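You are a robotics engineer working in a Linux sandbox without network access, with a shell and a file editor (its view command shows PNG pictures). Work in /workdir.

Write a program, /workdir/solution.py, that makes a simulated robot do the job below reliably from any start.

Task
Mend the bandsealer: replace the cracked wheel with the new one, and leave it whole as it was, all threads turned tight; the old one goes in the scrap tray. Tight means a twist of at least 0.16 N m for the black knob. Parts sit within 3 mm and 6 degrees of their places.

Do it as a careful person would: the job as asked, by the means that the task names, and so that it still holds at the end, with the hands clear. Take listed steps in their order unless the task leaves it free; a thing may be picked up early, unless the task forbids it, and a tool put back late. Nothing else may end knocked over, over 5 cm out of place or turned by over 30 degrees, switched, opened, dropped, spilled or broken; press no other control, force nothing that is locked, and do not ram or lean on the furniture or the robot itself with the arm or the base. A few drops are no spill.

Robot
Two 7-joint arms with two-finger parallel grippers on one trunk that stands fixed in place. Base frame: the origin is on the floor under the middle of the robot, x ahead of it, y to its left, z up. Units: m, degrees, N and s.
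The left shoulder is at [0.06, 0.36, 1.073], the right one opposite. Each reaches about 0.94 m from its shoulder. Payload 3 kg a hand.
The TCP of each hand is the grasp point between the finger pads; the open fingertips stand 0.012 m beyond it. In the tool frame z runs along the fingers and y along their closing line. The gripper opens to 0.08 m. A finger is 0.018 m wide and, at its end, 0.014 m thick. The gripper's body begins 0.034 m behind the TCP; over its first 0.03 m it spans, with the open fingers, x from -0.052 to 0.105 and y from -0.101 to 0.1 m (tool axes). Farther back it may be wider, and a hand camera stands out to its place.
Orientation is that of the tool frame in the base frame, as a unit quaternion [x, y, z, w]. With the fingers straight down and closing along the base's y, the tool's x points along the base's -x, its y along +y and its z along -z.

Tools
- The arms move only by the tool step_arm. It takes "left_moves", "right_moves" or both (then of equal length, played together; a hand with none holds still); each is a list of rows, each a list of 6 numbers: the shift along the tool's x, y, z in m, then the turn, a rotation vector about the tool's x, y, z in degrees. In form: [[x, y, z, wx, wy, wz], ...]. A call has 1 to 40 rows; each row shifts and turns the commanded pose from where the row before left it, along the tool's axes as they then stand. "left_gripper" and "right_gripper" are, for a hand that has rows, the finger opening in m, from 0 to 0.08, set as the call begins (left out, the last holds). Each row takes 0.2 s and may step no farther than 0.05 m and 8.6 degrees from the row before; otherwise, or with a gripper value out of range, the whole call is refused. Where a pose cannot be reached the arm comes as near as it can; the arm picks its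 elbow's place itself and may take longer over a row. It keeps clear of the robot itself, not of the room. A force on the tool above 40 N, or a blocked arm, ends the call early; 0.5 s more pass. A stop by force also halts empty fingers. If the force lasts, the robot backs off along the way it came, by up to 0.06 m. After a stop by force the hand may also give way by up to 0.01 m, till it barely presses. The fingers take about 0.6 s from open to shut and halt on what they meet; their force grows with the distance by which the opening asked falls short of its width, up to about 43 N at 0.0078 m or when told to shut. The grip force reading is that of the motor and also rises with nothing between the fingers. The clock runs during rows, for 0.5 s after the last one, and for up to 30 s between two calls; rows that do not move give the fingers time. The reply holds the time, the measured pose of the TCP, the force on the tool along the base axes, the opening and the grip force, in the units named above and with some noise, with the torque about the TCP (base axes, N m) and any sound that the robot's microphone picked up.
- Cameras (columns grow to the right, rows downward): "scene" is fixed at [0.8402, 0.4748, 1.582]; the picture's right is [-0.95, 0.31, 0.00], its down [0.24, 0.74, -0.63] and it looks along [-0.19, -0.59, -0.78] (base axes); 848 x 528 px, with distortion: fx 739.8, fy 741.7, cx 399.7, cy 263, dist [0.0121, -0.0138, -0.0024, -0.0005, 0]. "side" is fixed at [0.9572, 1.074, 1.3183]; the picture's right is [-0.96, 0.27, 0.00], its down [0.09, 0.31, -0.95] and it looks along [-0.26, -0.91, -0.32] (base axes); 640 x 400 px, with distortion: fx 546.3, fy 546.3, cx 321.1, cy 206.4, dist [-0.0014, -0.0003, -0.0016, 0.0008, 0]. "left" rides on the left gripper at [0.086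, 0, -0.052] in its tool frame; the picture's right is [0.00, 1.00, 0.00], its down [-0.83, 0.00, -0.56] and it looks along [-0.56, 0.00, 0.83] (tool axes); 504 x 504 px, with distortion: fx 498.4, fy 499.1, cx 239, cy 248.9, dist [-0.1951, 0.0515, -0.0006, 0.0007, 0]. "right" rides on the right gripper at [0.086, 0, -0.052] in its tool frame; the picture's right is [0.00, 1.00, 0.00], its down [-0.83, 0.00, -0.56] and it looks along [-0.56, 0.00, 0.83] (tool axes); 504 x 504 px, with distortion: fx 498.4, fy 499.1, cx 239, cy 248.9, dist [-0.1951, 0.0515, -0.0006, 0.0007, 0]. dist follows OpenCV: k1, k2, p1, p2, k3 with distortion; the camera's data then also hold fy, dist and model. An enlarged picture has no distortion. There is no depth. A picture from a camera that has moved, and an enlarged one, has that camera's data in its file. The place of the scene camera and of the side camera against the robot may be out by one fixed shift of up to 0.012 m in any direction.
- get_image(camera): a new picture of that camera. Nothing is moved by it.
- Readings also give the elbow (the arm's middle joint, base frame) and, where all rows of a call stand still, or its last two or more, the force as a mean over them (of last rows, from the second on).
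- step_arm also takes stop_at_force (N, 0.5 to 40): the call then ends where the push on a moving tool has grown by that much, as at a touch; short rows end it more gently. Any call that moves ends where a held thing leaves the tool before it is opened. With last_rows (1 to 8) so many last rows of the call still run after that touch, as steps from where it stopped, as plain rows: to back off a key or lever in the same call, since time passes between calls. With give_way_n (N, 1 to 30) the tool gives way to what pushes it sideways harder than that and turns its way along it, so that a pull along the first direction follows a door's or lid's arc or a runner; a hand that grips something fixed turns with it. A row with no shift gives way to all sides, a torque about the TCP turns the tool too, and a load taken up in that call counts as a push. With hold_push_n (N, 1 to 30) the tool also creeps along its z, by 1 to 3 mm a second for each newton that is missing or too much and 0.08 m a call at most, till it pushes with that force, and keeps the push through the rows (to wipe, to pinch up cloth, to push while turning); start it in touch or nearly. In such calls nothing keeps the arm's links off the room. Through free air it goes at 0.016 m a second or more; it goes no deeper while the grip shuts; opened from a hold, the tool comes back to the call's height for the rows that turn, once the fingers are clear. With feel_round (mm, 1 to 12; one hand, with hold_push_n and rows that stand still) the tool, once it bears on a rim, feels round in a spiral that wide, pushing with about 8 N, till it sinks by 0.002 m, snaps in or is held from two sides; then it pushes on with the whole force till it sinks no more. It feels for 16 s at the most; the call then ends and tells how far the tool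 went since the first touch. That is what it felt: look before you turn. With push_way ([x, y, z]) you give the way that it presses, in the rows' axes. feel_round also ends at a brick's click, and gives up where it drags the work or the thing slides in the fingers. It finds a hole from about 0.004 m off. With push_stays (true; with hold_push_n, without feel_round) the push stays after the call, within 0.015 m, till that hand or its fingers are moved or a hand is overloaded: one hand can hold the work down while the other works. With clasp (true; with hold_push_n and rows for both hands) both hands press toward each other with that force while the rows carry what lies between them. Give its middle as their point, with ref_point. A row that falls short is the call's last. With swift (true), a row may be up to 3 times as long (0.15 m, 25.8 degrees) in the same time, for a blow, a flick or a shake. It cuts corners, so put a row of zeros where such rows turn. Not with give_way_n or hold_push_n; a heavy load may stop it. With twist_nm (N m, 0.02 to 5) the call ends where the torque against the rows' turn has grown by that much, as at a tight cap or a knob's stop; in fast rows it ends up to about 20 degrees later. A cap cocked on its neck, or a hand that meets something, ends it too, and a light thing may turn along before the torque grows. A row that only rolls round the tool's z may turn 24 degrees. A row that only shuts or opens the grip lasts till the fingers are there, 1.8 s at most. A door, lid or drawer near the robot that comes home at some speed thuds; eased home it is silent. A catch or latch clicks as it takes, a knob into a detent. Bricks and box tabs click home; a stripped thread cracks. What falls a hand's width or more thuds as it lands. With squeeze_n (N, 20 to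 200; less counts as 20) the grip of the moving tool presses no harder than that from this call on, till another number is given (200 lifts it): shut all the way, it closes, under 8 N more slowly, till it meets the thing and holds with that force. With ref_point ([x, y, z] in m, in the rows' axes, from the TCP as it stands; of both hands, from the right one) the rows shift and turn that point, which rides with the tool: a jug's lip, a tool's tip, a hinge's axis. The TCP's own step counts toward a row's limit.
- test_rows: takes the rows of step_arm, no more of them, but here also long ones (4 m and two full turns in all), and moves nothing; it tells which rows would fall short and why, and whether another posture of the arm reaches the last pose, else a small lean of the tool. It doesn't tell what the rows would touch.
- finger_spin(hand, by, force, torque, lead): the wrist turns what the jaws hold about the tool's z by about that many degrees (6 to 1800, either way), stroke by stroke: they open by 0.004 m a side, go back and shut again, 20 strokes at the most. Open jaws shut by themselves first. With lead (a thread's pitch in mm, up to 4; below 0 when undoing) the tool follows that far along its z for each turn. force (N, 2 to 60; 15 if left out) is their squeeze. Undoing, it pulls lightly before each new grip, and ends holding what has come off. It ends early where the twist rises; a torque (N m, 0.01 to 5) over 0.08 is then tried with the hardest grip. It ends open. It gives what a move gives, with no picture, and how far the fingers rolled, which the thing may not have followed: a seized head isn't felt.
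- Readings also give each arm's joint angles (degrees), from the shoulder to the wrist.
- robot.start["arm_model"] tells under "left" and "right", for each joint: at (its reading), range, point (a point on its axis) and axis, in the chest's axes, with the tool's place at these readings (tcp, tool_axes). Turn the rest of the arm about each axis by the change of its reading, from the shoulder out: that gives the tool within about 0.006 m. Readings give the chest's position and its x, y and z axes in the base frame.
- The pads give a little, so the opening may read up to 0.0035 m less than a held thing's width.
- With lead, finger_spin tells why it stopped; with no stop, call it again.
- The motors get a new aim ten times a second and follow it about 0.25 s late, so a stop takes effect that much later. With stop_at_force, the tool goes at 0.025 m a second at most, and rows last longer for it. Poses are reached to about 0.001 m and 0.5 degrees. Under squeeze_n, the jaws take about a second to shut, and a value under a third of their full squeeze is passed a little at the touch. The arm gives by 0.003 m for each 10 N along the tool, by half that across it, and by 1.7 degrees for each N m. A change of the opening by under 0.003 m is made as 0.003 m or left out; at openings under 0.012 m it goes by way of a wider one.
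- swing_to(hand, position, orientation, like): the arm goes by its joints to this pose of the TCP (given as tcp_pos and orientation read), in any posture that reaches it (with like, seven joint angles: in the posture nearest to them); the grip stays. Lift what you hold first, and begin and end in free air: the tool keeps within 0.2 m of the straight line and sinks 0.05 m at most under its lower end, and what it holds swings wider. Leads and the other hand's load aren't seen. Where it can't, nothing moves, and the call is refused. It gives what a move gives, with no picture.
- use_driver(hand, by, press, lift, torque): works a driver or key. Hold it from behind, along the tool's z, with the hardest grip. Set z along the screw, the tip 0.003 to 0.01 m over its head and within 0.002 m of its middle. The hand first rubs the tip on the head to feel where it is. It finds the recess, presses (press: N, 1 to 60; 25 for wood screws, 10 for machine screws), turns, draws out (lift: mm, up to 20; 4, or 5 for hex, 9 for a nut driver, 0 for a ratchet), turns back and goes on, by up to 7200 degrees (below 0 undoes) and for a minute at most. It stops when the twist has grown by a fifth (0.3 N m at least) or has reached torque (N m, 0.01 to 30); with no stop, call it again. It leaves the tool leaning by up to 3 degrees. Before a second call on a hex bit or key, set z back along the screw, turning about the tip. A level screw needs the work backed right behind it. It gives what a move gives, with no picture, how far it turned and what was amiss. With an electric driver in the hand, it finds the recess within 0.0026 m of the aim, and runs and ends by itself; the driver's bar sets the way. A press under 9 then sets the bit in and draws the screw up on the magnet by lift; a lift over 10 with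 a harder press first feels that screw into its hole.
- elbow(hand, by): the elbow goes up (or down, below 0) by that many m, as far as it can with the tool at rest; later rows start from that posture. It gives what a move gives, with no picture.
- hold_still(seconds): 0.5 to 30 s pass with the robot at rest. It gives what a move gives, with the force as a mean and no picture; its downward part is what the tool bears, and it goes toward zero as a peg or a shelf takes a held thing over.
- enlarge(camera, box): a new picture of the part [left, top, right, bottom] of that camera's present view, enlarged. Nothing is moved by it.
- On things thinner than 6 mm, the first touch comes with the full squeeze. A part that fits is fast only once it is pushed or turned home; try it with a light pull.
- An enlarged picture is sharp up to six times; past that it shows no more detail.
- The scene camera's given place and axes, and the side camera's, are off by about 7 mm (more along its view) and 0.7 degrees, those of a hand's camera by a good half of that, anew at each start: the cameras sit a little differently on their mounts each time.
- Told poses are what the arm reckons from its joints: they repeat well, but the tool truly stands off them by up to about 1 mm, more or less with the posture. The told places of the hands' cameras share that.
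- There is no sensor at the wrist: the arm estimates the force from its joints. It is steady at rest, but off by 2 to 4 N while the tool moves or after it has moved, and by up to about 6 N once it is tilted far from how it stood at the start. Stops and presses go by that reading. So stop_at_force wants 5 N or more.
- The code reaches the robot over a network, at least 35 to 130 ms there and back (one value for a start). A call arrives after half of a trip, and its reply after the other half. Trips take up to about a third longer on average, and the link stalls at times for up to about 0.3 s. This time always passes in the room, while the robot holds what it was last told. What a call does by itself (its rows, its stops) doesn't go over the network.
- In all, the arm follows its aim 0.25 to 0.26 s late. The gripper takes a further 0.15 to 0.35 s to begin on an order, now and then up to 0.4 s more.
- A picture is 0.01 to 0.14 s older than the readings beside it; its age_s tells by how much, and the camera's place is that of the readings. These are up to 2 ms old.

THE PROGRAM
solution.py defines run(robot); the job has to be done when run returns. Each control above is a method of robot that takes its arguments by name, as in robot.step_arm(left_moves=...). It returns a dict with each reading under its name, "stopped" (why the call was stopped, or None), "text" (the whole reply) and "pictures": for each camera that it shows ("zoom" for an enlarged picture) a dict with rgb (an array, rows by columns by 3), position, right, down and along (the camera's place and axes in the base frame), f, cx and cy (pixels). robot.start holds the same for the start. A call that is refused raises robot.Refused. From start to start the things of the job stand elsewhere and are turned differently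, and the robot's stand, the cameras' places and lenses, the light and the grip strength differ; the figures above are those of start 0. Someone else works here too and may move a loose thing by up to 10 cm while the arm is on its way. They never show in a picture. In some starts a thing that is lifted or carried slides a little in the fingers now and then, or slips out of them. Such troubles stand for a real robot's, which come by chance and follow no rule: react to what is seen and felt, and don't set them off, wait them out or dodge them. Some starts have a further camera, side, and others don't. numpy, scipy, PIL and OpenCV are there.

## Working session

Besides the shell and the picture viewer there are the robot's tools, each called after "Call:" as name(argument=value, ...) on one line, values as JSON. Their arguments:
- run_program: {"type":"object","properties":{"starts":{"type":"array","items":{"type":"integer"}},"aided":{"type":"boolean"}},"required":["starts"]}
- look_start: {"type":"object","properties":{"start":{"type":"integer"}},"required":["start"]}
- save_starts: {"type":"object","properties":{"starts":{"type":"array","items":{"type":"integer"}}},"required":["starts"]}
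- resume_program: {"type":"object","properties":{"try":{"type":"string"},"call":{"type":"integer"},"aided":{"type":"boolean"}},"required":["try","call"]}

Start 0 reads:
time: 0.0
left_tcp_pos: [0.5222, 0.2007, 1.0738]
left_orientation: [0.0, 1.0, 0.0, 0.0]
left_ft_force: [0.0, 0.0, 0.0]
left_moment: [0.0, 0.0, 0.0]
left_opening: 0.0799
left_grip_force: 0.1
left_joint angles: [14.0, -10.1, 4.9, 129.6, 0.9, 60.4, 18.3]
left_elbow: [0.0832, 0.3468, 1.398]
right_tcp_pos: [0.5018, -0.1877, 1.0521]
right_orientation: [0.0, 1.0, 0.0, 0.0]
right_ft_force: [0.0, 0.0, 0.0]
right_moment: [0.0, 0.0, 0.0]
right_opening: 0.0799
right_grip_force: 0.0
right_joint angles: [14.6, -11.4, 6.4, 134.3, 1.5, 57.0, 20.2]
right_elbow: [0.0748, -0.3469, 1.399]
chest position: [0.0001, -0.0001, 1.0731]
chest axes: [[1.0, 0.0004, 0.0], [-0.0004, 1.0, 0.0], [0.0, 0.0, 1.0]]
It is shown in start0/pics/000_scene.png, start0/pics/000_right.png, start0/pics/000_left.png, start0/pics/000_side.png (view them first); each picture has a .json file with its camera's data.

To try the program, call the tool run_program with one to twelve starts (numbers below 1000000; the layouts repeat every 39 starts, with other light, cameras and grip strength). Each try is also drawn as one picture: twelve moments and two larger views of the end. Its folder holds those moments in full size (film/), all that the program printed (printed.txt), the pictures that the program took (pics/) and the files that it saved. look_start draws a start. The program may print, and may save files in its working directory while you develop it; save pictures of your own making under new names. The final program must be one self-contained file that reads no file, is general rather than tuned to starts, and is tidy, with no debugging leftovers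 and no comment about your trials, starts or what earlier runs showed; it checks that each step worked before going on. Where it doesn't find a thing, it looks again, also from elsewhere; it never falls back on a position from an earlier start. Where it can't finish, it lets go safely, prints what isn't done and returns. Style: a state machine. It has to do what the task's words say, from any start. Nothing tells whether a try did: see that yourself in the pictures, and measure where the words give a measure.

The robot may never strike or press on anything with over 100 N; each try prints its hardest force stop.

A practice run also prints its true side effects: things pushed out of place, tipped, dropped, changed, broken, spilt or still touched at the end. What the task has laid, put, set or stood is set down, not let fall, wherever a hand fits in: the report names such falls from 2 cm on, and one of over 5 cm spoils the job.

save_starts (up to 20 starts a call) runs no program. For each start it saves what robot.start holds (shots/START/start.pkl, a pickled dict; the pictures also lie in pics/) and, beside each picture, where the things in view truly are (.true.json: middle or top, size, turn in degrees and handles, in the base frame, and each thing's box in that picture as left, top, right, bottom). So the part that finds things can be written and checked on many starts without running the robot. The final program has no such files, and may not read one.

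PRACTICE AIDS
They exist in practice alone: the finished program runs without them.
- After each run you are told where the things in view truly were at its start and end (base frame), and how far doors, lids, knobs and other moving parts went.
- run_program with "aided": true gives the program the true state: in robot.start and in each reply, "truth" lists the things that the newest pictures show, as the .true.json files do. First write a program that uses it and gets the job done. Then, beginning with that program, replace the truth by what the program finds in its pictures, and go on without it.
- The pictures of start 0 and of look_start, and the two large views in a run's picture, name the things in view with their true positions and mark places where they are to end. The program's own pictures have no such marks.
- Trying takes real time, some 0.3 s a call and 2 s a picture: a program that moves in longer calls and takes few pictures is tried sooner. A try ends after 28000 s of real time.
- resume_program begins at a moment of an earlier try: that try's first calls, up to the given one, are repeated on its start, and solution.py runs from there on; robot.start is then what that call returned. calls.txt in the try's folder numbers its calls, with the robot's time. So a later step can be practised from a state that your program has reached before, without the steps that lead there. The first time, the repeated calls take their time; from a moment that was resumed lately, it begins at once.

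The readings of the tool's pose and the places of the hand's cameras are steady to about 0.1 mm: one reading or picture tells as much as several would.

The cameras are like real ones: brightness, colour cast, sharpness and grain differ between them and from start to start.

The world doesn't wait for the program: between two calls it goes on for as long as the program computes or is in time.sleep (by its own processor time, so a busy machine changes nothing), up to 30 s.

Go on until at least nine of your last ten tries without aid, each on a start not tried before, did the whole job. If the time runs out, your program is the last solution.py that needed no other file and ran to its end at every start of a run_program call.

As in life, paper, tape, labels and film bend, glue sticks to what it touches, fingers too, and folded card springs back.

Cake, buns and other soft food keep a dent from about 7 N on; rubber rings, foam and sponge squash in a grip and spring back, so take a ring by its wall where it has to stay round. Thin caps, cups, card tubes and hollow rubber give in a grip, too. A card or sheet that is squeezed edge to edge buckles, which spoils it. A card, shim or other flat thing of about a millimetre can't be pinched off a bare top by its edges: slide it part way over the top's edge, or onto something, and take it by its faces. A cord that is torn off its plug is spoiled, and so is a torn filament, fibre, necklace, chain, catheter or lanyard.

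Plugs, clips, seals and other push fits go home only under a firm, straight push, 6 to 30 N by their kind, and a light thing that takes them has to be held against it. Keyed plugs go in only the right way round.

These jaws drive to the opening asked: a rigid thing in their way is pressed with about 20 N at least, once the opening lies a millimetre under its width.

```bash
cd /workdir; ls -laR . | head -50; cat start0/pics/*.json; nproc; free -g; python3 -c "import cv2,scipy,numpy,sys;print(cv2.__version__,scipy.__version__,numpy.__version__,sys.version)"
```

```text
.:
total 16
drwxr-xr-x  4 agent agent 4096 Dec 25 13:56 .
drwxr-xr-x 22 root  root  4096 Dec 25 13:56 ..
drwxr-xr-x  2 agent agent 4096 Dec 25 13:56 pics
drwxr-xr-x  3 agent agent 4096 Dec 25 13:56 start0

./pics:
total 8
drwxr-xr-x 2 agent agent 4096 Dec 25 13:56 .
drwxr-xr-x 4 agent agent 4096 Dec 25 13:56 ..

./start0:
total 12
drwxr-xr-x 3 agent agent 4096 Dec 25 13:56 .
drwxr-xr-x 4 agent agent 4096 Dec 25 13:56 ..
drwxr-xr-x 2 agent agent 4096 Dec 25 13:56 pics

./start0/pics:
total 1608
drwxr-xr-x 2 agent agent   4096 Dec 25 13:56 .
drwxr-xr-x 3 agent agent   4096 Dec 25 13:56 ..
-rw-r--r-- 1 agent agent    274 Jan  1  1970 000_left.json
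-rw-r--r-- 1 agent agent 291652 Jan  1  1970 000_left.png
-rw-r--r-- 1 agent agent    273 Jan  1  1970 000_right.json
-rw-r--r-- 1 agent agent 348514 Jan  1  1970 000_right.png
-rw-r--r-- 1 agent agent    277 Jan  1  1970 000_scene.json
-rw-r--r-- 1 agent agent 659756 Jan  1  1970 000_scene.png
-rw-r--r-- 1 agent agent    275 Jan  1  1970 000_side.json
-rw-r--r-- 1 agent agent 310313 Jan  1  1970 000_side.png
{"position": [0.4355, 0.2014, 1.1254], "right": [0.0008, 1.0, 0.0013], "down": [0.8264, -0.0014, 0.5632], "along": [0.5632, 0.0006, -0.8264], "f": 498.4, "cx": 239.0, "cy": 248.9, "fy": 499.1, "dist": [-0.1951, 0.0515, -0.0006, 0.0007, 0], "model": "radial", "age_s": 0.023}{"position": [0.4146, -0.1879, 1.1044], "right": [0.0011, 1.0, 0.001], "down": [0.8265, -0.0014, 0.5629], "along": [0.5629, 0.0002, -0.8265], "f": 498.4, "cx": 239.0, "cy": 248.9, "fy": 499.1, "dist": [-0.1951, 0.0515, -0.0006, 0.0007, 0], "model": "radial", "age_s": 0.04}{"position": [0.8402, 0.4748, 1.582], "right": [-0.9515, 0.3078, 0.0], "down": [0.2402, 0.7426, -0.6252], "along": [-0.1924, -0.5949, -0.7804], "f": 739.8, "cx": 399.7, "cy": 263.0, "fy": 741.7, "dist": [0.0121, -0.0138, -0.0024, -0.0005, 0], "model": "radial", "age_s": 0.067}{"position": [0.9572, 1.074, 1.3183], "right": [-0.963, 0.2694, 0.0], "down": [0.0871, 0.3113, -0.9463], "along": [-0.255, -0.9113, -0.3233], "f": 546.3, "cx": 321.1, "cy": 206.4, "fy": 546.3, "dist": [-0.0014, -0.0003, -0.0016, 0.0008, 0], "model": "radial", "age_s": 0.072}2
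               total        used        free      shared  buff/cache   available
Mem:               3           0           3           0           0           3
Swap:              0           0           0
4.12.0 1.16.1 2.3.5 3.13.15 (main, Aug  5 2026, 12:25:43) [GCC 15.3.0]
```

View /workdir/start0/pics/000_scene.png

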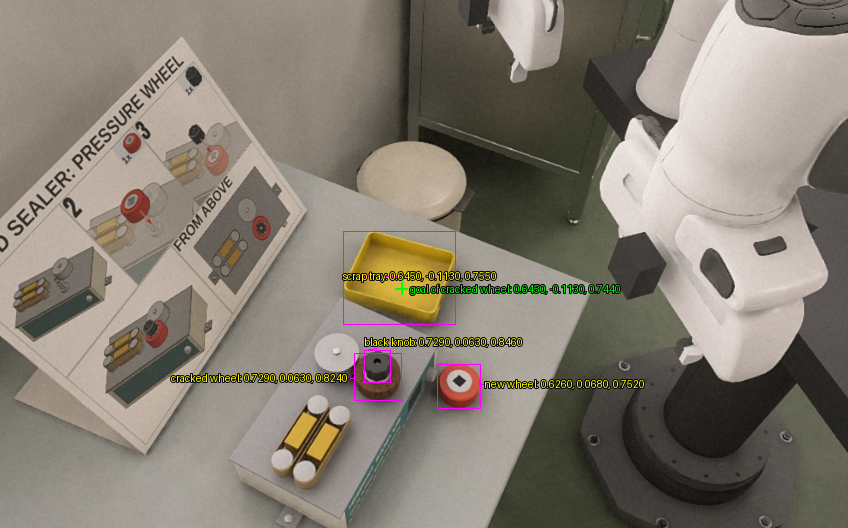

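View /workdir/start0/pics/000_right.png

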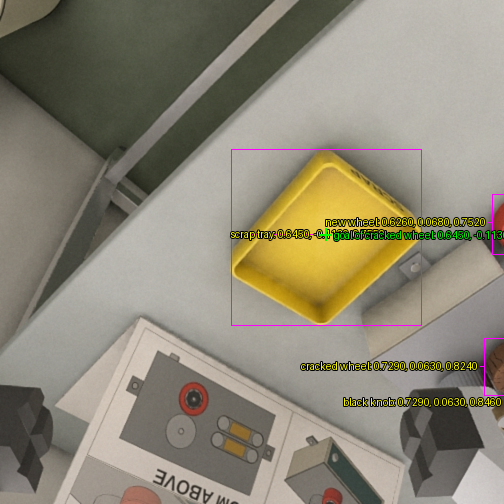

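View /workdir/start0/pics/000_left.png

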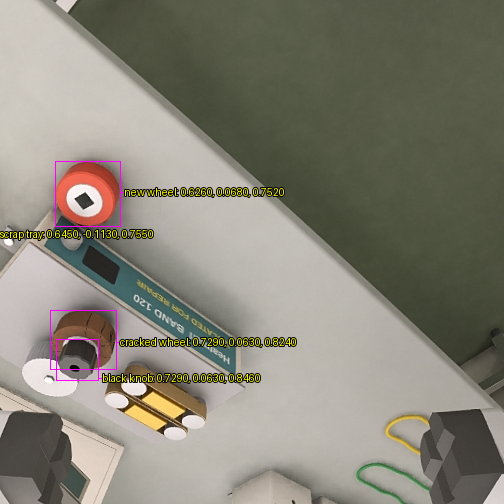

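View /workdir/start0/pics/000_side.png

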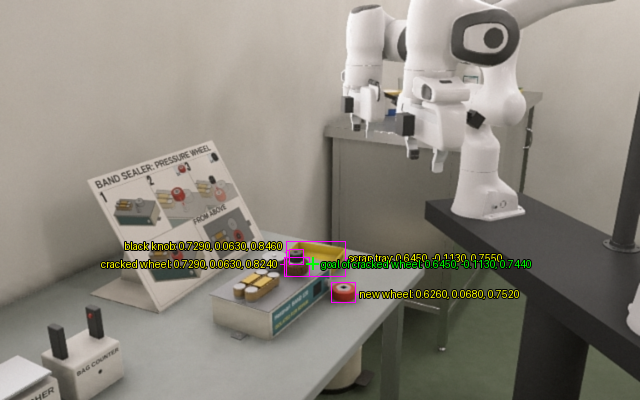

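Call:
save_starts(starts=[0,1,2,3,4,5,6,7,8,9,10,11,12,13,14,15,16,17,18,19])

```text
shots/0: start.pkl, pics/000_scene.true.json, pics/000_right.true.json, pics/000_left.true.json, pics/000_side.true.json
shots/1: start.pkl, pics/000_scene.true.json, pics/000_right.true.json, pics/000_left.true.json, pics/000_side.true.json
shots/2: start.pkl, pics/000_scene.true.json, pics/000_right.true.json, pics/000_left.true.json, pics/000_side.true.json
shots/3: start.pkl, pics/000_scene.true.json, pics/000_right.true.json, pics/000_left.true.json, pics/000_side.true.json
shots/4: start.pkl, pics/000_scene.true.json, pics/000_right.true.json, pics/000_left.true.json, pics/000_side.true.json
shots/5: start.pkl, pics/000_scene.true.json, pics/000_right.true.json, pics/000_left.true.json, pics/000_side.true.json
shots/6: start.pkl, pics/000_scene.true.json, pics/000_right.true.json, pics/000_left.true.json, pics/000_side.true.json
shots/7: start.pkl, pics/000_scene.true.json, pics/000_right.true.json, pics/000_left.true.json, pics/000_side.true.json
shots/8: start.pkl, pics/000_scene.true.json, pics/000_right.true.json, pics/000_left.true.json, pics/000_side.true.json
shots/9: start.pkl, pics/000_scene.true.json, pics/000_right.true.json, pics/000_left.true.json, pics/000_side.true.json
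shots/10: start.pkl, pics/000_scene.true.json, pics/000_right.true.json, pics/000_left.true.json, pics/000_side.true.json
shots/11: start.pkl, pics/000_scene.true.json, pics/000_right.true.json, pics/000_left.true.json, pics/000_side.true.json
shots/12: start.pkl, pics/000_scene.true.json, pics/000_right.true.json, pics/000_left.true.json, pics/000_side.true.json
shots/13: start.pkl, pics/000_scene.true.json, pics/000_right.true.json, pics/000_left.true.json, pics/000_side.true.json
shots/14: start.pkl, pics/000_scene.true.json, pics/000_right.true.json, pics/000_left.true.json, pics/000_side.true.json
shots/15: start.pkl, pics/000_scene.true.json, pics/000_right.true.json, pics/000_left.true.json, pics/000_side.true.json
shots/16: start.pkl, pics/000_scene.true.json, pics/000_right.true.json, pics/000_left.true.json, pics/000_side.true.json
shots/17: start.pkl, pics/000_scene.true.json, pics/000_right.true.json, pics/000_left.true.json, pics/000_side.true.json
shots/18: start.pkl, pics/000_scene.true.json, pics/000_right.true.json, pics/000_left.true.json, pics/000_side.true.json
shots/19: start.pkl, pics/000_scene.true.json, pics/000_right.true.json, pics/000_left.true.json, pics/000_side.true.json
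```

```bash
cd /workdir; ls -R shots/0; cat shots/0/pics/000_scene.true.json; python3 -c "
import pickle
s=pickle.load(open('shots/0/start.pkl','rb'))
for k,v in s.items():
    if k=='pictures':
        for c,p in v.items(): print(c,{a:(b if a!='rgb' else b.shape) for a,b in p.items()})
    else: print(k,repr(v))
"
```

```text
shots/0:
pics
start.pkl

shots/0/pics:
000_left.json
000_left.png
000_left.true.json
000_right.json
000_right.png
000_right.true.json
000_scene.json
000_scene.png
000_scene.true.json
000_side.json
000_side.png
000_side.true.json
{"time_s": 0.0, "things": [{"name": "new wheel", "centre": [0.626, 0.068, 0.752], "size": [0.052, 0.052, 0.024], "yaw": 29.0, "tilt": 0, "foot_top_z": [0.74, 0.764], "box": [437, 364, 480, 408]}, {"name": "black knob", "centre": [0.729, 0.063, 0.846], "size": [0.03, 0.03, 0.02], "yaw": -135.0, "tilt": 0, "foot_top_z": [0.836, 0.856], "box": [364, 350, 390, 382]}, {"name": "cracked wheel", "centre": [0.729, 0.063, 0.824], "size": [0.052, 0.052, 0.024], "yaw": -135.0, "tilt": 0, "foot_top_z": [0.812, 0.836], "box": [354, 353, 401, 400]}, {"name": "band scrap", "top": [0.645, -0.113, 0.744], "size": [0.104, 0.124], "yaw": -126.0}, {"name": "scrap tray", "centre": [0.645, -0.113, 0.755], "size": [0.11, 0.13, 0.03], "yaw": -126.0, "tilt": 0, "foot_top_z": [0.74, 0.77], "box": [343, 231, 455, 324]}]}stopped None
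text 'time: 0.0\nleft_tcp_pos: [0.5222, 0.2007, 1.0738]\nleft_orientation: [0.0, 1.0, 0.0, 0.0]\nleft_ft_force: [0.0, 0.0, 0.0]\nleft_moment: [0.0, 0.0, 0.0]\nleft_opening: 0.0799\nleft_grip_force: 0.1\nleft_joint angles: [14.0, -10.1, 4.9, 129.6, 0.9, 60.4, 18.3]\nleft_elbow: [0.0832, 0.3468, 1.398]\nright_tcp_pos: [0.5018, -0.1877, 1.0521]\nright_orientation: [0.0, 1.0, 0.0, 0.0]\nright_ft_force: [0.0, 0.0, 0.0]\nright_moment: [0.0, 0.0, 0.0]\nright_opening: 0.0799\nright_grip_force: 0.0\nright_joint angles: [14.6, -11.4, 6.4, 134.3, 1.5, 57.0, 20.2]\nright_elbow: [0.0748, -0.3469, 1.399]\nchest position: [0.0001, -0.0001, 1.0731]\nchest axes: [[1.0, 0.0004, 0.0], [-0.0004, 1.0, 0.0], [0.0, 0.0, 1.0]]'
time 0.0
left_tcp_pos [0.5222, 0.2007, 1.0738]
left_orientation [0.0, 1.0, 0.0, 0.0]
left_ft_force [0.0, 0.0, 0.0]
left_moment [0.0, 0.0, 0.0]
left_opening 0.0799
left_grip_force 0.1
left_joint angles [14.0, -10.1, 4.9, 129.6, 0.9, 60.4, 18.3]
left_elbow [0.0832, 0.3468, 1.398]
right_tcp_pos [0.5018, -0.1877, 1.0521]
right_orientation [0.0, 1.0, 0.0, 0.0]
right_ft_force [0.0, 0.0, 0.0]
right_moment [0.0, 0.0, 0.0]
right_opening 0.0799
right_grip_force 0.0
right_joint angles [14.6, -11.4, 6.4, 134.3, 1.5, 57.0, 20.2]
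right_elbow [0.0748, -0.3469, 1.399]
chest position [0.0001, -0.0001, 1.0731]
chest axes [[1.0, 0.0004, 0.0], [-0.0004, 1.0, 0.0], [0.0, 0.0, 1.0]]
scene {'position': array([0.8402, 0.4748, 1.582 ]), 'right': array([-0.9515,  0.3078,  0.    ]), 'down': array([ 0.2402,  0.7426, -0.6252]), 'along': array([-0.1924, -0.5949, -0.7804]), 'f': 739.8, 'cx': 399.7, 'cy': 263.0, 'fy': 741.7, 'dist': array([ 0.0121, -0.0138, -0.0024, -0.0005,  0.    ]), 'model': 'radial', 'age_s': 0.067, 'rgb': (528, 848, 3)}
right {'position': array([ 0.4146, -0.1879,  1.1044]), 'right': array([0.0011, 1.    , 0.001 ]), 'down': array([ 0.8265, -0.0014,  0.5629]), 'along': array([ 5.629e-01,  2.000e-04, -8.265e-01]), 'f': 498.4, 'cx': 239.0, 'cy': 248.9, 'fy': 499.1, 'dist': array([-0.1951,  0.0515, -0.0006,  0.0007,  0.    ]), 'model': 'radial', 'age_s': 0.04, 'rgb': (504, 504, 3)}
left {'position': array([0.4355, 0.2014, 1.1254]), 'right': array([8.0e-04, 1.0e+00, 1.3e-03]), 'down': array([ 0.8264, -0.0014,  0.5632]), 'along': array([ 5.632e-01,  6.000e-04, -8.264e-01]), 'f': 498.4, 'cx': 239.0, 'cy': 248.9, 'fy': 499.1, 'dist': array([-0.1951,  0.0515, -0.0006,  0.0007,  0.    ]), 'model': 'radial', 'age_s': 0.023, 'rgb': (504, 504, 3)}
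side {'position': array([0.9572, 1.074 , 1.3183]), 'right': array([-0.963 ,  0.2694,  0.    ]), 'down': array([ 0.0871,  0.3113, -0.9463]), 'along': array([-0.255 , -0.9113, -0.3233]), 'f': 546.3, 'cx': 321.1, 'cy': 206.4, 'fy': 546.3, 'dist': array([-0.0014, -0.0003, -0.0016,  0.0008,  0.    ]), 'model': 'radial', 'age_s': 0.072, 'rgb': (400, 640, 3)}
arm_model {'left': {'at': [14.0, -10.05, 4.85, 129.58, 0.93, 60.43, 18.26], 'range': [[-164.0, 164.0], [-99.0, 99.0], [-164.0, 164.0], [6.0, 174.0], [-164.0, 164.0], [-33.0, 179.0], [-209.0, 119.0]], 'point': [[0.06, 0.36, 0.0], [0.06, 0.36, 0.0], [0.0065, 0.3733, 0.3111], [0.0833, 0.347, 0.3255], [0.4387, 0.228, 0.2078], [0.4387, 0.228, 0.2078], [0.5222, 0.2004, 0.1009]], 'axis': [[0.0, 0.0, -1.0], [0.242, 0.9703, 0.0], [0.1694, -0.0422, -0.9846], [0.3219, 0.9467, 0.0148], [-0.8259, 0.2731, 0.4933], [0.3144, 0.9493, 0.0007], [-0.0004, -0.0006, 1.0]], 'slides': [False, False, False, False, False, False, False], 'tcp': [0.5223, 0.2005, 0.0009], 'tool_axes': [[-1.0, 0.0012, -0.0004], [0.0012, 1.0, 0.0006], [0.0004, 0.0006, -1.0]]}, 'right': {'at': [14.64, -11.4, 6.43, 134.33, 1.52, 56.98, 20.17], 'range': [[-164.0, 164.0], [-99.0, 99.0], [-164.0, 164.0], [6.0, 174.0], [-164.0, 164.0], [-33.0, 179.0], [-209.0, 119.0]], 'point': [[0.06, -0.36, 0.0], [0.06, -0.36, 0.0], [-0.0004, -0.3758, 0.3098], [0.075, -0.3465, 0.326], [0.4188, -0.2182, 0.1861], [0.4188, -0.2182, 0.1861], [0.5015, -0.1879, 0.0791]], 'axis': [[0.0, 0.0, 1.0], [-0.2527, 0.9675, 0.0], [-0.1913, -0.05, 0.9803], [-0.3574, 0.9337, -0.0222], [0.7876, 0.2886, -0.5445], [-0.344, 0.939, 0.0001], [0.0004, 0.0003, -1.0]], 'slides': [False, False, False, False, False, False, False], 'tcp': [0.5015, -0.1879, -0.0209], 'tool_axes': [[-1.0, 0.0009, -0.0004], [0.0009, 1.0, 0.0003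], [0.0004, 0.0003, -1.0]]}}
```

Call:
save_starts(starts=[20,21,22,23,24,25,26,27,28,29,30,31,32,33,34,35,36,37,38,39])

```text
shots/20: start.pkl, pics/000_scene.true.json, pics/000_right.true.json, pics/000_left.true.json, pics/000_side.true.json
shots/21: start.pkl, pics/000_scene.true.json, pics/000_right.true.json, pics/000_left.true.json, pics/000_side.true.json
shots/22: start.pkl, pics/000_scene.true.json, pics/000_right.true.json, pics/000_left.true.json, pics/000_side.true.json
shots/23: start.pkl, pics/000_scene.true.json, pics/000_right.true.json, pics/000_left.true.json, pics/000_side.true.json
shots/24: start.pkl, pics/000_scene.true.json, pics/000_right.true.json, pics/000_left.true.json, pics/000_side.true.json
shots/25: start.pkl, pics/000_scene.true.json, pics/000_right.true.json, pics/000_left.true.json, pics/000_side.true.json
shots/26: start.pkl, pics/000_scene.true.json, pics/000_right.true.json, pics/000_left.true.json, pics/000_side.true.json
shots/27: start.pkl, pics/000_scene.true.json, pics/000_right.true.json, pics/000_left.true.json, pics/000_side.true.json
shots/28: start.pkl, pics/000_scene.true.json, pics/000_right.true.json, pics/000_left.true.json, pics/000_side.true.json
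shots/29: start.pkl, pics/000_scene.true.json, pics/000_right.true.json, pics/000_left.true.json, pics/000_side.true.json
shots/30: start.pkl, pics/000_scene.true.json, pics/000_right.true.json, pics/000_left.true.json, pics/000_side.true.json
shots/31: start.pkl, pics/000_scene.true.json, pics/000_right.true.json, pics/000_left.true.json, pics/000_side.true.json
shots/32: start.pkl, pics/000_scene.true.json, pics/000_right.true.json, pics/000_left.true.json, pics/000_side.true.json
shots/33: start.pkl, pics/000_scene.true.json, pics/000_right.true.json, pics/000_left.true.json, pics/000_side.true.json
shots/34: start.pkl, pics/000_scene.true.json, pics/000_right.true.json, pics/000_left.true.json, pics/000_side.true.json
shots/35: start.pkl, pics/000_scene.true.json, pics/000_right.true.json, pics/000_left.true.json, pics/000_side.true.json
shots/36: start.pkl, pics/000_scene.true.json, pics/000_right.true.json, pics/000_left.true.json, pics/000_side.true.json
shots/37: start.pkl, pics/000_scene.true.json, pics/000_right.true.json, pics/000_left.true.json, pics/000_side.true.json
shots/38: start.pkl, pics/000_scene.true.json, pics/000_right.true.json, pics/000_left.true.json, pics/000_side.true.json
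shots/39: start.pkl, pics/000_scene.true.json, pics/000_right.true.json, pics/000_left.true.json, pics/000_side.true.json
```

```bash
cd /workdir; cat > summ.py <<'E'
import pickle,json,glob,os
import numpy as np
for i in range(40):
    if not os.path.exists(f'shots/{i}'): continue
    s=pickle.load(open(f'shots/{i}/start.pkl','rb'))
    T={}
    for f in glob.glob(f'shots/{i}/pics/*.true.json'):
        for t in json.load(open(f))['things']: T[t['name']]=t
    print(i,list(s['pictures']), s['left_tcp_pos'],s['right_tcp_pos'],s['chest position'], s['pictures']['scene']['position'], s['pictures']['scene']['rgb'].shape,s['pictures']['left']['rgb'].shape,s['pictures']['left']['f'])
    for n,t in sorted(T.items()):
        if n!='band scrap':print('    ',n,t.get('centre',t.get('top')),t['size'],t['yaw'])
E
python3 summ.py
```

```text
0 ['scene', 'right', 'left', 'side'] [0.5222, 0.2007, 1.0738] [0.5018, -0.1877, 1.0521] [0.0001, -0.0001, 1.0731] [0.8402 0.4748 1.582 ] (528, 848, 3) (504, 504, 3) 498.4
     black knob [0.729, 0.063, 0.846] [0.03, 0.03, 0.02] -135.0
     cracked wheel [0.729, 0.063, 0.824] [0.052, 0.052, 0.024] -135.0
     new wheel [0.626, 0.068, 0.752] [0.052, 0.052, 0.024] 29.0
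     scrap tray [0.645, -0.113, 0.755] [0.11, 0.13, 0.03] -126.0
1 ['scene', 'right', 'left', 'side'] [0.5117, 0.4709, 1.0516] [0.4087, -0.0394, 1.1028] [-0.0, -0.0002, 1.073] [0.8252 0.7185 1.4149] (528, 848, 3) (504, 504, 3) 498.4
     black knob [0.552, 0.169, 0.846] [0.03, 0.03, 0.02] -135.0
     cracked wheel [0.552, 0.169, 0.824] [0.052, 0.052, 0.024] -135.0
     new wheel [0.706, 0.311, 0.752] [0.052, 0.052, 0.024] -22.0
     scrap tray [0.481, -0.012, 0.755] [0.11, 0.13, 0.03] -125.0
2 ['scene', 'right', 'left', 'side'] [0.4092, 0.0341, 1.0714] [0.4827, -0.4116, 1.092] [-0.0002, 0.0001, 1.073] [1.5503 0.0976 1.6284] (528, 848, 3) (504, 504, 3) 498.4
     band sealer leaflet [0.717, -0.567, 0.873] [0.42, 0.193, 0.265] 178.0
     black knob [0.66, -0.171, 0.846] [0.03, 0.03, 0.02] 180.0
     cracked wheel [0.66, -0.171, 0.824] [0.052, 0.052, 0.024] -180.0
     new wheel [0.813, -0.384, 0.752] [0.052, 0.052, 0.024] 31.0
     scrap tray [0.481, -0.346, 0.755] [0.11, 0.13, 0.03] -148.0
3 ['scene', 'right', 'left', 'side'] [0.4076, -0.0529, 1.0898] [0.3755, -0.3919, 1.0802] [0.0, -0.0, 1.0731] [ 1.1348 -0.1529  1.4132] (528, 848, 3) (504, 504, 3) 498.4
     band sealer leaflet [0.548, -0.724, 0.873] [0.42, 0.193, 0.265] -179.0
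     black knob [0.51, -0.321, 0.846] [0.03, 0.03, 0.02] 180.0
     cracked wheel [0.51, -0.321, 0.824] [0.052, 0.052, 0.024] -180.0
     new wheel [0.525, -0.489, 0.752] [0.052, 0.052, 0.024] 71.0
     scrap tray [0.365, -0.472, 0.755] [0.11, 0.13, 0.03] -155.0
4 ['scene', 'right', 'left', 'side'] [0.5578, 0.2569, 1.0466] [0.5647, -0.2074, 1.041] [0.0, -0.0001, 1.0728] [ 0.2034 -0.143   1.579 ] (528, 848, 3) (504, 504, 3) 498.4
     black knob [0.623, 0.099, 0.846] [0.03, 0.03, 0.02] -135.0
     cracked wheel [0.623, 0.099, 0.824] [0.052, 0.052, 0.024] -135.0
     new wheel [0.798, 0.31, 0.752] [0.052, 0.052, 0.024] 10.0
     scrap tray [0.578, -0.162, 0.755] [0.11, 0.13, 0.03] -154.0
5 ['scene', 'right', 'left', 'side'] [0.5303, 0.4028, 1.0358] [0.6633, -0.1998, 1.0785] [-0.0, 0.0, 1.0731] [0.6813 0.7043 1.45  ] (528, 848, 3) (504, 504, 3) 498.4
     band sealer leaflet [0.815, -0.087, 0.873] [0.42, 0.193, 0.265] -133.0
     black knob [0.588, 0.134, 0.846] [0.03, 0.03, 0.02] -135.0
     cracked wheel [0.588, 0.134, 0.824] [0.052, 0.052, 0.024] -135.0
     new wheel [0.788, 0.189, 0.752] [0.052, 0.052, 0.024] 156.0
     scrap tray [0.527, -0.044, 0.755] [0.11, 0.13, 0.03] -139.0
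6 ['scene', 'right', 'left', 'side'] [0.5624, 0.3706, 1.1263] [0.6451, -0.1781, 1.089] [-0.0001, -0.0001, 1.073] [ 0.0021 -0.1476  1.4187] (528, 848, 3) (504, 504, 3) 498.4
     band sealer leaflet [0.821, -0.14, 0.873] [0.42, 0.193, 0.265] -128.0
     black knob [0.588, 0.134, 0.846] [0.03, 0.03, 0.02] -135.0
     cracked wheel [0.588, 0.134, 0.824] [0.052, 0.052, 0.024] -135.0
     new wheel [0.732, 0.06, 0.752] [0.052, 0.052, 0.024] -65.0
     scrap tray [0.531, -0.111, 0.755] [0.11, 0.13, 0.03] -128.0
7 ['scene', 'right', 'left', 'side'] [0.5175, 0.3427, 1.1019] [0.5105, -0.0921, 1.097] [0.0001, -0.0, 1.0731] [0.6084 0.7561 1.4705] (528, 848, 3) (504, 504, 3) 498.4
     black knob [0.588, 0.134, 0.846] [0.03, 0.03, 0.02] -135.0
     cracked wheel [0.588, 0.134, 0.824] [0.052, 0.052, 0.024] -135.0
     new wheel [0.902, 0.192, 0.752] [0.052, 0.052, 0.024] -62.0
     scrap tray [0.548, -0.109, 0.755] [0.11, 0.13, 0.03] -117.0
8 ['scene', 'right', 'left', 'side'] [0.5986, 0.3262, 1.0951] [0.6385, -0.1613, 1.0318] [0.0001, -0.0, 1.0729] [0.7818 0.7513 1.3811] (528, 848, 3) (504, 504, 3) 498.4
     band sealer leaflet [0.767, -0.143, 0.873] [0.42, 0.193, 0.265] -138.0
     black knob [0.588, 0.134, 0.846] [0.03, 0.03, 0.02] -135.0
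     cracked wheel [0.588, 0.134, 0.824] [0.052, 0.052, 0.024] -135.0
     new wheel [0.839, 0.169, 0.752] [0.052, 0.052, 0.024] 145.0
     scrap tray [0.471, -0.05, 0.755] [0.11, 0.13, 0.03] -116.0
9 ['scene', 'right', 'left', 'side'] [0.4964, 0.377, 1.0854] [0.4075, -0.0501, 1.1033] [0.0001, -0.0, 1.0731] [0.8125 0.6349 1.6305] (528, 848, 3) (504, 504, 3) 498.4
     black knob [0.552, 0.24, 0.846] [0.03, 0.03, 0.02] -135.0
     cracked wheel [0.552, 0.24, 0.824] [0.052, 0.052, 0.024] -135.0
     new wheel [0.801, 0.331, 0.752] [0.052, 0.052, 0.024] -161.0
     scrap tray [0.489, 0.009, 0.755] [0.11, 0.13, 0.03] -143.0
10 ['scene', 'right', 'left', 'side'] [0.537, 0.2539, 1.0538] [0.6487, -0.2072, 1.0696] [0.0, -0.0, 1.0731] [1.0134 1.0646 1.5195] (528, 848, 3) (504, 504, 3) 498.4
     band sealer leaflet [0.954, -0.153, 0.873] [0.42, 0.193, 0.265] -127.0
     black knob [0.658, 0.063, 0.846] [0.03, 0.03, 0.02] -135.0
     cracked wheel [0.658, 0.063, 0.824] [0.052, 0.052, 0.024] -135.0
     new wheel [0.942, 0.271, 0.752] [0.052, 0.052, 0.024] -172.0
     scrap tray [0.598, -0.185, 0.755] [0.11, 0.13, 0.03] -136.0
11 ['scene', 'right', 'left', 'side'] [0.4433, 0.2937, 1.1] [0.6773, -0.1717, 1.0547] [-0.0001, 0.0, 1.073] [0.9409 0.9532 1.7099] (528, 848, 3) (504, 504, 3) 498.4
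     band sealer leaflet [0.87, -0.116, 0.873] [0.42, 0.193, 0.265] -143.0
     black knob [0.623, 0.169, 0.846] [0.03, 0.03, 0.02] -135.0
     cracked wheel [0.623, 0.169, 0.824] [0.052, 0.052, 0.024] -135.0
     new wheel [0.885, 0.278, 0.752] [0.052, 0.052, 0.024] 20.0
     scrap tray [0.53, -0.024, 0.755] [0.11, 0.13, 0.03] -141.0
12 ['scene', 'right', 'left', 'side'] [0.5429, 0.2852, 1.0761] [0.635, -0.1338, 1.0482] [0.0, 0.0001, 1.0731] [ 0.07   -0.1022  1.5039] (528, 848, 3) (504, 504, 3) 498.4
     band sealer leaflet [0.796, -0.09, 0.873] [0.42, 0.193, 0.265] -135.0
     black knob [0.588, 0.134, 0.846] [0.03, 0.03, 0.02] -135.0
     cracked wheel [0.588, 0.134, 0.824] [0.052, 0.052, 0.024] -135.0
     new wheel [0.8, 0.19, 0.752] [0.052, 0.052, 0.024] 44.0
     scrap tray [0.481, -0.067, 0.755] [0.11, 0.13, 0.03] -127.0
13 ['scene', 'right', 'left', 'side'] [0.5242, 0.4103, 1.0842] [0.4834, -0.0401, 1.0401] [0.0, -0.0001, 1.0731] [0.6573 0.7703 1.4679] (528, 848, 3) (504, 504, 3) 498.4
     black knob [0.588, 0.205, 0.846] [0.03, 0.03, 0.02] -135.0
     cracked wheel [0.588, 0.205, 0.824] [0.052, 0.052, 0.024] -135.0
     new wheel [0.804, 0.313, 0.752] [0.052, 0.052, 0.024] -116.0
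     scrap tray [0.53, 0.018, 0.755] [0.11, 0.13, 0.03] -134.0
14 ['scene', 'right', 'left', 'side'] [0.5567, 0.2881, 1.046] [0.6474, -0.2527, 1.0696] [0.0001, 0.0002, 1.073] [ 0.0751 -0.0911  1.5712] (528, 848, 3) (504, 504, 3) 498.4
     band sealer leaflet [0.91, -0.169, 0.873] [0.42, 0.193, 0.265] -142.0
     black knob [0.658, 0.063, 0.846] [0.03, 0.03, 0.02] -135.0
     cracked wheel [0.658, 0.063, 0.824] [0.052, 0.052, 0.024] -135.0
     new wheel [0.667, 0.163, 0.752] [0.052, 0.052, 0.024] -74.0
     scrap tray [0.552, -0.116, 0.755] [0.11, 0.13, 0.03] -105.0
15 ['scene', 'right', 'left', 'side'] [0.5251, 0.3917, 1.1053] [0.629, -0.0987, 1.1196] [-0.0, 0.0, 1.0731] [0.8498 1.0184 1.7126] (528, 848, 3) (504, 504, 3) 498.4
     band sealer leaflet [0.774, -0.075, 0.873] [0.42, 0.193, 0.265] -136.0
     black knob [0.552, 0.24, 0.846] [0.03, 0.03, 0.02] -135.0
     cracked wheel [0.552, 0.24, 0.824] [0.052, 0.052, 0.024] -135.0
     new wheel [0.792, 0.251, 0.752] [0.052, 0.052, 0.024] -76.0
     scrap tray [0.554, 0.016, 0.755] [0.11, 0.13, 0.03] -99.0
16 ['scene', 'right', 'left', 'side'] [0.5226, 0.3504, 1.1216] [0.4083, -0.0418, 1.0883] [-0.0, -0.0, 1.073] [0.8174 0.8007 1.3656] (528, 848, 3) (504, 504, 3) 498.4
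     black knob [0.588, 0.204, 0.846] [0.03, 0.03, 0.02] -135.0
     cracked wheel [0.588, 0.204, 0.824] [0.052, 0.052, 0.024] -135.0
     new wheel [0.791, 0.314, 0.752] [0.052, 0.052, 0.024] 71.0
     scrap tray [0.52, 0.014, 0.755] [0.11, 0.13, 0.03] -119.0
17 ['scene', 'right', 'left', 'side'] [0.4336, 0.3755, 1.1344] [0.588, -0.1143, 1.1175] [-0.0, -0.0001, 1.073] [0.789  0.702  1.5406] (528, 848, 3) (504, 504, 3) 498.4
     band sealer leaflet [0.875, 0.05, 0.873] [0.42, 0.193, 0.265] -134.0
     black knob [0.588, 0.205, 0.846] [0.03, 0.03, 0.02] -135.0
     cracked wheel [0.588, 0.205, 0.824] [0.052, 0.052, 0.024] -135.0
     new wheel [0.806, 0.232, 0.752] [0.052, 0.052, 0.024] 142.0
     scrap tray [0.495, 0.02, 0.755] [0.11, 0.13, 0.03] -109.0
18 ['scene', 'right', 'left', 'side'] [0.4285, 0.3212, 1.0933] [0.4094, -0.0318, 1.0956] [-0.0001, -0.0, 1.0731] [0.943  1.0777 1.6915] (528, 848, 3) (504, 504, 3) 498.4
     black knob [0.552, 0.24, 0.846] [0.03, 0.03, 0.02] -135.0
     cracked wheel [0.552, 0.24, 0.824] [0.052, 0.052, 0.024] -135.0
     new wheel [0.782, 0.296, 0.752] [0.052, 0.052, 0.024] -126.0
     scrap tray [0.478, 0.077, 0.755] [0.11, 0.13, 0.03] -129.0
19 ['scene', 'right', 'left', 'side'] [0.4073, -0.0531, 1.1043] [0.3562, -0.5248, 1.0848] [-0.0002, 0.0, 1.0729] [ 1.1382 -0.2278  1.5064] (528, 848, 3) (504, 504, 3) 498.4
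     band sealer leaflet [0.6, -0.715, 0.873] [0.42, 0.193, 0.265] 178.0
     black knob [0.61, -0.321, 0.846] [0.03, 0.03, 0.02] 180.0
     cracked wheel [0.61, -0.321, 0.824] [0.052, 0.052, 0.024] -180.0
     new wheel [0.663, -0.505, 0.752] [0.052, 0.052, 0.024] -82.0
     scrap tray [0.398, -0.447, 0.755] [0.11, 0.13, 0.03] -172.0
20 ['scene', 'right', 'left', 'side'] [0.5944, 0.0939, 1.117] [0.5643, -0.3524, 1.1336] [0.0001, 0.0001, 1.0732] [ 0.5899 -0.7522  1.4728] (528, 848, 3) (504, 504, 3) 498.4
     black knob [0.721, -0.19, 0.846] [0.03, 0.03, 0.02] -90.0
     cracked wheel [0.721, -0.19, 0.824] [0.052, 0.052, 0.024] -90.0
     new wheel [0.817, 0.096, 0.752] [0.052, 0.052, 0.024] -97.0
21 ['scene', 'right', 'left', 'side'] [0.6211, 0.0262, 1.1296] [0.4003, -0.4066, 1.0739] [-0.0001, -0.0, 1.0728] [-0.1253  0.0143  1.8671] (528, 848, 3) (504, 504, 3) 498.4
     band sealer leaflet [0.517, -0.536, 0.873] [0.42, 0.193, 0.265] -173.0
     black knob [0.56, -0.171, 0.846] [0.03, 0.03, 0.02] 180.0
     cracked wheel [0.56, -0.171, 0.824] [0.052, 0.052, 0.024] -180.0
     new wheel [0.834, -0.367, 0.752] [0.052, 0.052, 0.024] -75.0
     scrap tray [0.368, -0.24, 0.755] [0.11, 0.13, 0.03] 160.0
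22 ['scene', 'right', 'left', 'side'] [0.5523, 0.3983, 1.081] [0.5887, -0.1657, 1.129] [-0.0, 0.0, 1.073] [0.1207 0.0757 1.5915] (528, 848, 3) (504, 504, 3) 498.4
     band sealer leaflet [0.863, -0.04, 0.873] [0.42, 0.193, 0.265] -138.0
     black knob [0.588, 0.134, 0.846] [0.03, 0.03, 0.02] -135.0
     cracked wheel [0.588, 0.134, 0.824] [0.052, 0.052, 0.024] -135.0
     new wheel [0.832, 0.284, 0.752] [0.052, 0.052, 0.024] 43.0
     scrap tray [0.489, -0.002, 0.755] [0.11, 0.13, 0.03] -126.0
23 ['scene', 'right', 'left', 'side'] [0.4952, 0.323, 1.1079] [0.585, -0.1688, 1.0861] [-0.0, 0.0, 1.0729] [-0.0091  0.0108  1.3962] (528, 848, 3) (504, 504, 3) 498.4
     band sealer leaflet [0.89, -0.02, 0.873] [0.42, 0.193, 0.265] -146.0
     black knob [0.623, 0.099, 0.846] [0.03, 0.03, 0.02] -135.0
     cracked wheel [0.623, 0.099, 0.824] [0.052, 0.052, 0.024] -135.0
     new wheel [0.897, 0.281, 0.752] [0.052, 0.052, 0.024] 176.0
     scrap tray [0.508, -0.043, 0.755] [0.11, 0.13, 0.03] -108.0
24 ['scene', 'right', 'left', 'side'] [0.4649, 0.2613, 1.1133] [0.5938, -0.2214, 1.0717] [0.0002, -0.0, 1.0731] [0.8674 0.6324 1.4943] (528, 848, 3) (504, 504, 3) 498.4
     band sealer leaflet [0.864, -0.102, 0.873] [0.42, 0.193, 0.265] -143.0
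     black knob [0.623, 0.169, 0.846] [0.03, 0.03, 0.02] -135.0
     cracked wheel [0.623, 0.169, 0.824] [0.052, 0.052, 0.024] -135.0
     new wheel [0.784, 0.092, 0.752] [0.052, 0.052, 0.024] -139.0
     scrap tray [0.577, -0.058, 0.755] [0.11, 0.13, 0.03] -118.0
25 ['scene', 'right', 'left', 'side'] [0.4664, 0.2726, 1.0321] [0.6334, -0.1648, 1.0569] [0.0001, -0.0001, 1.073] [0.9301 0.6516 1.4085] (528, 848, 3) (504, 504, 3) 498.4
     band sealer leaflet [0.871, -0.09, 0.873] [0.42, 0.193, 0.265] -134.0
     black knob [0.588, 0.134, 0.846] [0.03, 0.03, 0.02] -135.0
     cracked wheel [0.588, 0.134, 0.824] [0.052, 0.052, 0.024] -135.0
     new wheel [0.784, 0.084, 0.752] [0.052, 0.052, 0.024] -2.0
     scrap tray [0.494, -0.064, 0.755] [0.11, 0.13, 0.03] -123.0
26 ['scene', 'right', 'left', 'side'] [0.5381, 0.3308, 1.1191] [0.6211, -0.1443, 1.0378] [-0.0, 0.0001, 1.073] [-0.0977 -0.0496  1.8488] (528, 848, 3) (504, 504, 3) 498.4
     band sealer leaflet [0.804, -0.118, 0.873] [0.42, 0.193, 0.265] -141.0
     black knob [0.588, 0.134, 0.846] [0.03, 0.03, 0.02] -135.0
     cracked wheel [0.588, 0.134, 0.824] [0.052, 0.052, 0.024] -135.0
     new wheel [0.923, 0.259, 0.752] [0.052, 0.052, 0.024] -105.0
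     scrap tray [0.548, -0.071, 0.755] [0.11, 0.13, 0.03] -155.0
27 ['scene', 'right', 'left', 'side'] [0.5657, 0.0124, 1.1198] [0.4001, -0.438, 1.0432] [-0.0002, -0.0001, 1.0731] [1.1507 0.2486 1.4115] (528, 848, 3) (504, 504, 3) 498.4
     black knob [0.66, -0.271, 0.846] [0.03, 0.03, 0.02] 180.0
     cracked wheel [0.66, -0.271, 0.824] [0.052, 0.052, 0.024] -180.0
     new wheel [0.857, -0.366, 0.752] [0.052, 0.052, 0.024] -106.0
     scrap tray [0.457, -0.393, 0.755] [0.11, 0.13, 0.03] 154.0
28 ['scene', 'right', 'left', 'side'] [0.4146, 0.341, 1.094] [0.6714, -0.1525, 1.1209] [0.0, 0.0, 1.0731] [0.8281 0.6991 1.4339] (528, 848, 3) (504, 504, 3) 498.4
     band sealer leaflet [0.753, -0.118, 0.873] [0.42, 0.193, 0.265] -134.0
     black knob [0.552, 0.169, 0.846] [0.03, 0.03, 0.02] -135.0
     cracked wheel [0.552, 0.169, 0.824] [0.052, 0.052, 0.024] -135.0
     new wheel [0.807, 0.175, 0.752] [0.052, 0.052, 0.024] 18.0
     scrap tray [0.5, -0.029, 0.755] [0.11, 0.13, 0.03] -146.0
29 ['scene', 'right', 'left', 'side'] [0.5861, -0.0483, 1.1221] [0.3645, -0.38, 1.0923] [0.0002, 0.0002, 1.0731] [ 1.0819 -0.1449  1.45  ] (528, 848, 3) (504, 504, 3) 498.4
     band sealer leaflet [0.51, -0.646, 0.873] [0.42, 0.193, 0.265] 179.0
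     black knob [0.51, -0.271, 0.846] [0.03, 0.03, 0.02] 180.0
     cracked wheel [0.51, -0.271, 0.824] [0.052, 0.052, 0.024] -180.0
     new wheel [0.518, -0.412, 0.752] [0.052, 0.052, 0.024] -82.0
     scrap tray [0.375, -0.422, 0.755] [0.11, 0.13, 0.03] -174.0
30 ['scene', 'right', 'left', 'side'] [0.4861, 0.3504, 1.0683] [0.6129, -0.1274, 1.1268] [-0.0001, -0.0, 1.0729] [0.8713 0.6863 1.4409] (528, 848, 3) (504, 504, 3) 498.4
     band sealer leaflet [0.813, -0.189, 0.873] [0.42, 0.193, 0.265] -129.0
     black knob [0.588, 0.134, 0.846] [0.03, 0.03, 0.02] -135.0
     cracked wheel [0.588, 0.134, 0.824] [0.052, 0.052, 0.024] -135.0
     new wheel [0.89, 0.139, 0.752] [0.052, 0.052, 0.024] 47.0
     scrap tray [0.486, -0.082, 0.755] [0.11, 0.13, 0.03] -128.0
31 ['scene', 'right', 'left', 'side'] [0.5238, 0.1975, 1.1333] [0.5225, -0.1982, 1.1139] [0.0, 0.0001, 1.0731] [0.7324 0.5261 1.574 ] (528, 848, 3) (504, 504, 3) 498.4
     black knob [0.658, 0.063, 0.846] [0.03, 0.03, 0.02] -135.0
     cracked wheel [0.658, 0.063, 0.824] [0.052, 0.052, 0.024] -135.0
     new wheel [0.77, -0.018, 0.752] [0.052, 0.052, 0.024] 141.0
     scrap tray [0.673, -0.138, 0.755] [0.11, 0.13, 0.03] -108.0
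32 ['scene', 'right', 'left', 'side'] [0.5647, 0.3657, 1.1272] [0.417, -0.5812, 1.0564] [-0.0001, 0.0001, 1.073] [-0.1574 -0.1878  1.6721] (528, 848, 3) (504, 504, 3) 498.4
     black knob [0.658, 0.204, 0.846] [0.03, 0.03, 0.02] -135.0
     cracked wheel [0.658, 0.204, 0.824] [0.052, 0.052, 0.024] -135.0
     new wheel [0.745, 0.066, 0.752] [0.052, 0.052, 0.024] -19.0
33 ['scene', 'right', 'left', 'side'] [0.4491, 0.2802, 1.0748] [0.618, -0.2095, 1.0994] [0.0, 0.0001, 1.073] [0.8262 0.5508 1.562 ] (528, 848, 3) (504, 504, 3) 498.4
     band sealer leaflet [0.891, -0.262, 0.873] [0.42, 0.193, 0.265] -135.0
     black knob [0.658, 0.063, 0.846] [0.03, 0.03, 0.02] -135.0
     cracked wheel [0.658, 0.063, 0.824] [0.052, 0.052, 0.024] -135.0
     new wheel [0.685, 0.182, 0.752] [0.052, 0.052, 0.024] 139.0
     scrap tray [0.598, -0.124, 0.755] [0.11, 0.13, 0.03] -157.0
34 ['scene', 'right', 'left', 'side'] [0.5091, 0.1508, 1.0764] [0.5442, -0.3913, 1.0751] [-0.0001, 0.0001, 1.073] [0.5529 0.4297 1.5312] (528, 848, 3) (504, 504, 3) 498.4
     black knob [0.721, -0.19, 0.846] [0.03, 0.03, 0.02] -90.0
     cracked wheel [0.721, -0.19, 0.824] [0.052, 0.052, 0.024] -90.0
     new wheel [0.783, 0.171, 0.752] [0.052, 0.052, 0.024] 132.0
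     scrap tray [0.83, -0.351, 0.755] [0.11, 0.13, 0.03] -107.0
35 ['scene', 'right', 'left', 'side'] [0.5989, 0.0056, 1.1397] [0.392, -0.3844, 1.1071] [0.0002, -0.0001, 1.0729] [0.1016 0.0017 1.5941] (528, 848, 3) (504, 504, 3) 498.4
     band sealer leaflet [0.513, -0.526, 0.873] [0.42, 0.193, 0.265] 178.0
     black knob [0.56, -0.171, 0.846] [0.03, 0.03, 0.02] 180.0
     cracked wheel [0.56, -0.171, 0.824] [0.052, 0.052, 0.024] -180.0
     new wheel [0.853, -0.397, 0.752] [0.052, 0.052, 0.024] 46.0
     scrap tray [0.42, -0.312, 0.755] [0.11, 0.13, 0.03] -154.0
36 ['scene', 'right', 'left', 'side'] [0.4129, 0.3421, 1.1357] [0.5783, -0.1163, 1.0492] [0.0001, -0.0002, 1.073] [0.6296 0.7292 1.56  ] (528, 848, 3) (504, 504, 3) 498.4
     band sealer leaflet [0.853, 0.077, 0.873] [0.42, 0.193, 0.265] -141.0
     black knob [0.588, 0.205, 0.846] [0.03, 0.03, 0.02] -135.0
     cracked wheel [0.588, 0.205, 0.824] [0.052, 0.052, 0.024] -135.0
     new wheel [0.797, 0.28, 0.752] [0.052, 0.052, 0.024] 141.0
     scrap tray [0.503, -0.011, 0.755] [0.11, 0.13, 0.03] -122.0
37 ['scene', 'right', 'left', 'side'] [0.4847, -0.0043, 1.1148] [0.4445, -0.5103, 1.1385] [0.0001, -0.0, 1.073] [1.1901 0.1933 1.8149] (528, 848, 3) (504, 504, 3) 498.4
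     band sealer leaflet [0.534, -0.657, 0.873] [0.42, 0.193, 0.265] -178.0
     black knob [0.56, -0.321, 0.846] [0.03, 0.03, 0.02] 180.0
     cracked wheel [0.56, -0.321, 0.824] [0.052, 0.052, 0.024] -180.0
     new wheel [0.799, -0.354, 0.752] [0.052, 0.052, 0.024] -125.0
     scrap tray [0.4, -0.458, 0.755] [0.11, 0.13, 0.03] -159.0
38 ['scene', 'right', 'left', 'side'] [0.5278, -0.0159, 1.0589] [0.348, -0.5189, 1.055] [-0.0001, 0.0001, 1.073] [1.3607 0.3258 1.5371] (528, 848, 3) (504, 504, 3) 498.4
     band sealer leaflet [0.457, -0.674, 0.873] [0.42, 0.193, 0.265] -178.0
     black knob [0.51, -0.321, 0.846] [0.03, 0.03, 0.02] 180.0
     cracked wheel [0.51, -0.321, 0.824] [0.052, 0.052, 0.024] -180.0
     new wheel [0.784, -0.435, 0.752] [0.052, 0.052, 0.024] 136.0
     scrap tray [0.34, -0.389, 0.755] [0.11, 0.13, 0.03] -151.0
39 ['scene', 'right', 'left', 'side'] [0.478, 0.1891, 1.0425] [0.5097, -0.1577, 1.0357] [-0.0, -0.0001, 1.073] [0.6884 0.5429 1.5593] (528, 848, 3) (504, 504, 3) 498.4
     black knob [0.729, 0.063, 0.846] [0.03, 0.03, 0.02] -135.0
     cracked wheel [0.729, 0.063, 0.824] [0.052, 0.052, 0.024] -135.0
     new wheel [0.626, 0.068, 0.752] [0.052, 0.052, 0.024] 29.0
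     scrap tray [0.645, -0.113, 0.755] [0.11, 0.13, 0.03] -126.0
```

```bash
cd /workdir; mkdir -p v; cat > mont.py <<'E'
import pickle,cv2,numpy as np,sys
def load(i): return pickle.load(open(f'shots/{i}/start.pkl','rb'))
for g in range(0,40,10):
    tiles=[]
    for i in range(g,g+10):
        s=load(i)
        im=cv2.resize(s['pictures']['scene']['rgb'][:,:,::-1],(636,396),interpolation=cv2.INTER_AREA).copy()
        cv2.putText(im,str(i),(5,25),0,0.9,(0,255,255),2)
        tiles.append(im)
    while len(tiles)%3: tiles.append(np.zeros_like(tiles[0]))
    M=np.vstack([np.hstack(tiles[k:k+3]) for k in range(0,len(tiles),3)])
    cv2.imwrite(f'v/scene{g}.jpg',M,[1,85])
E
python3 mont.py
```

```text
(no output)
```

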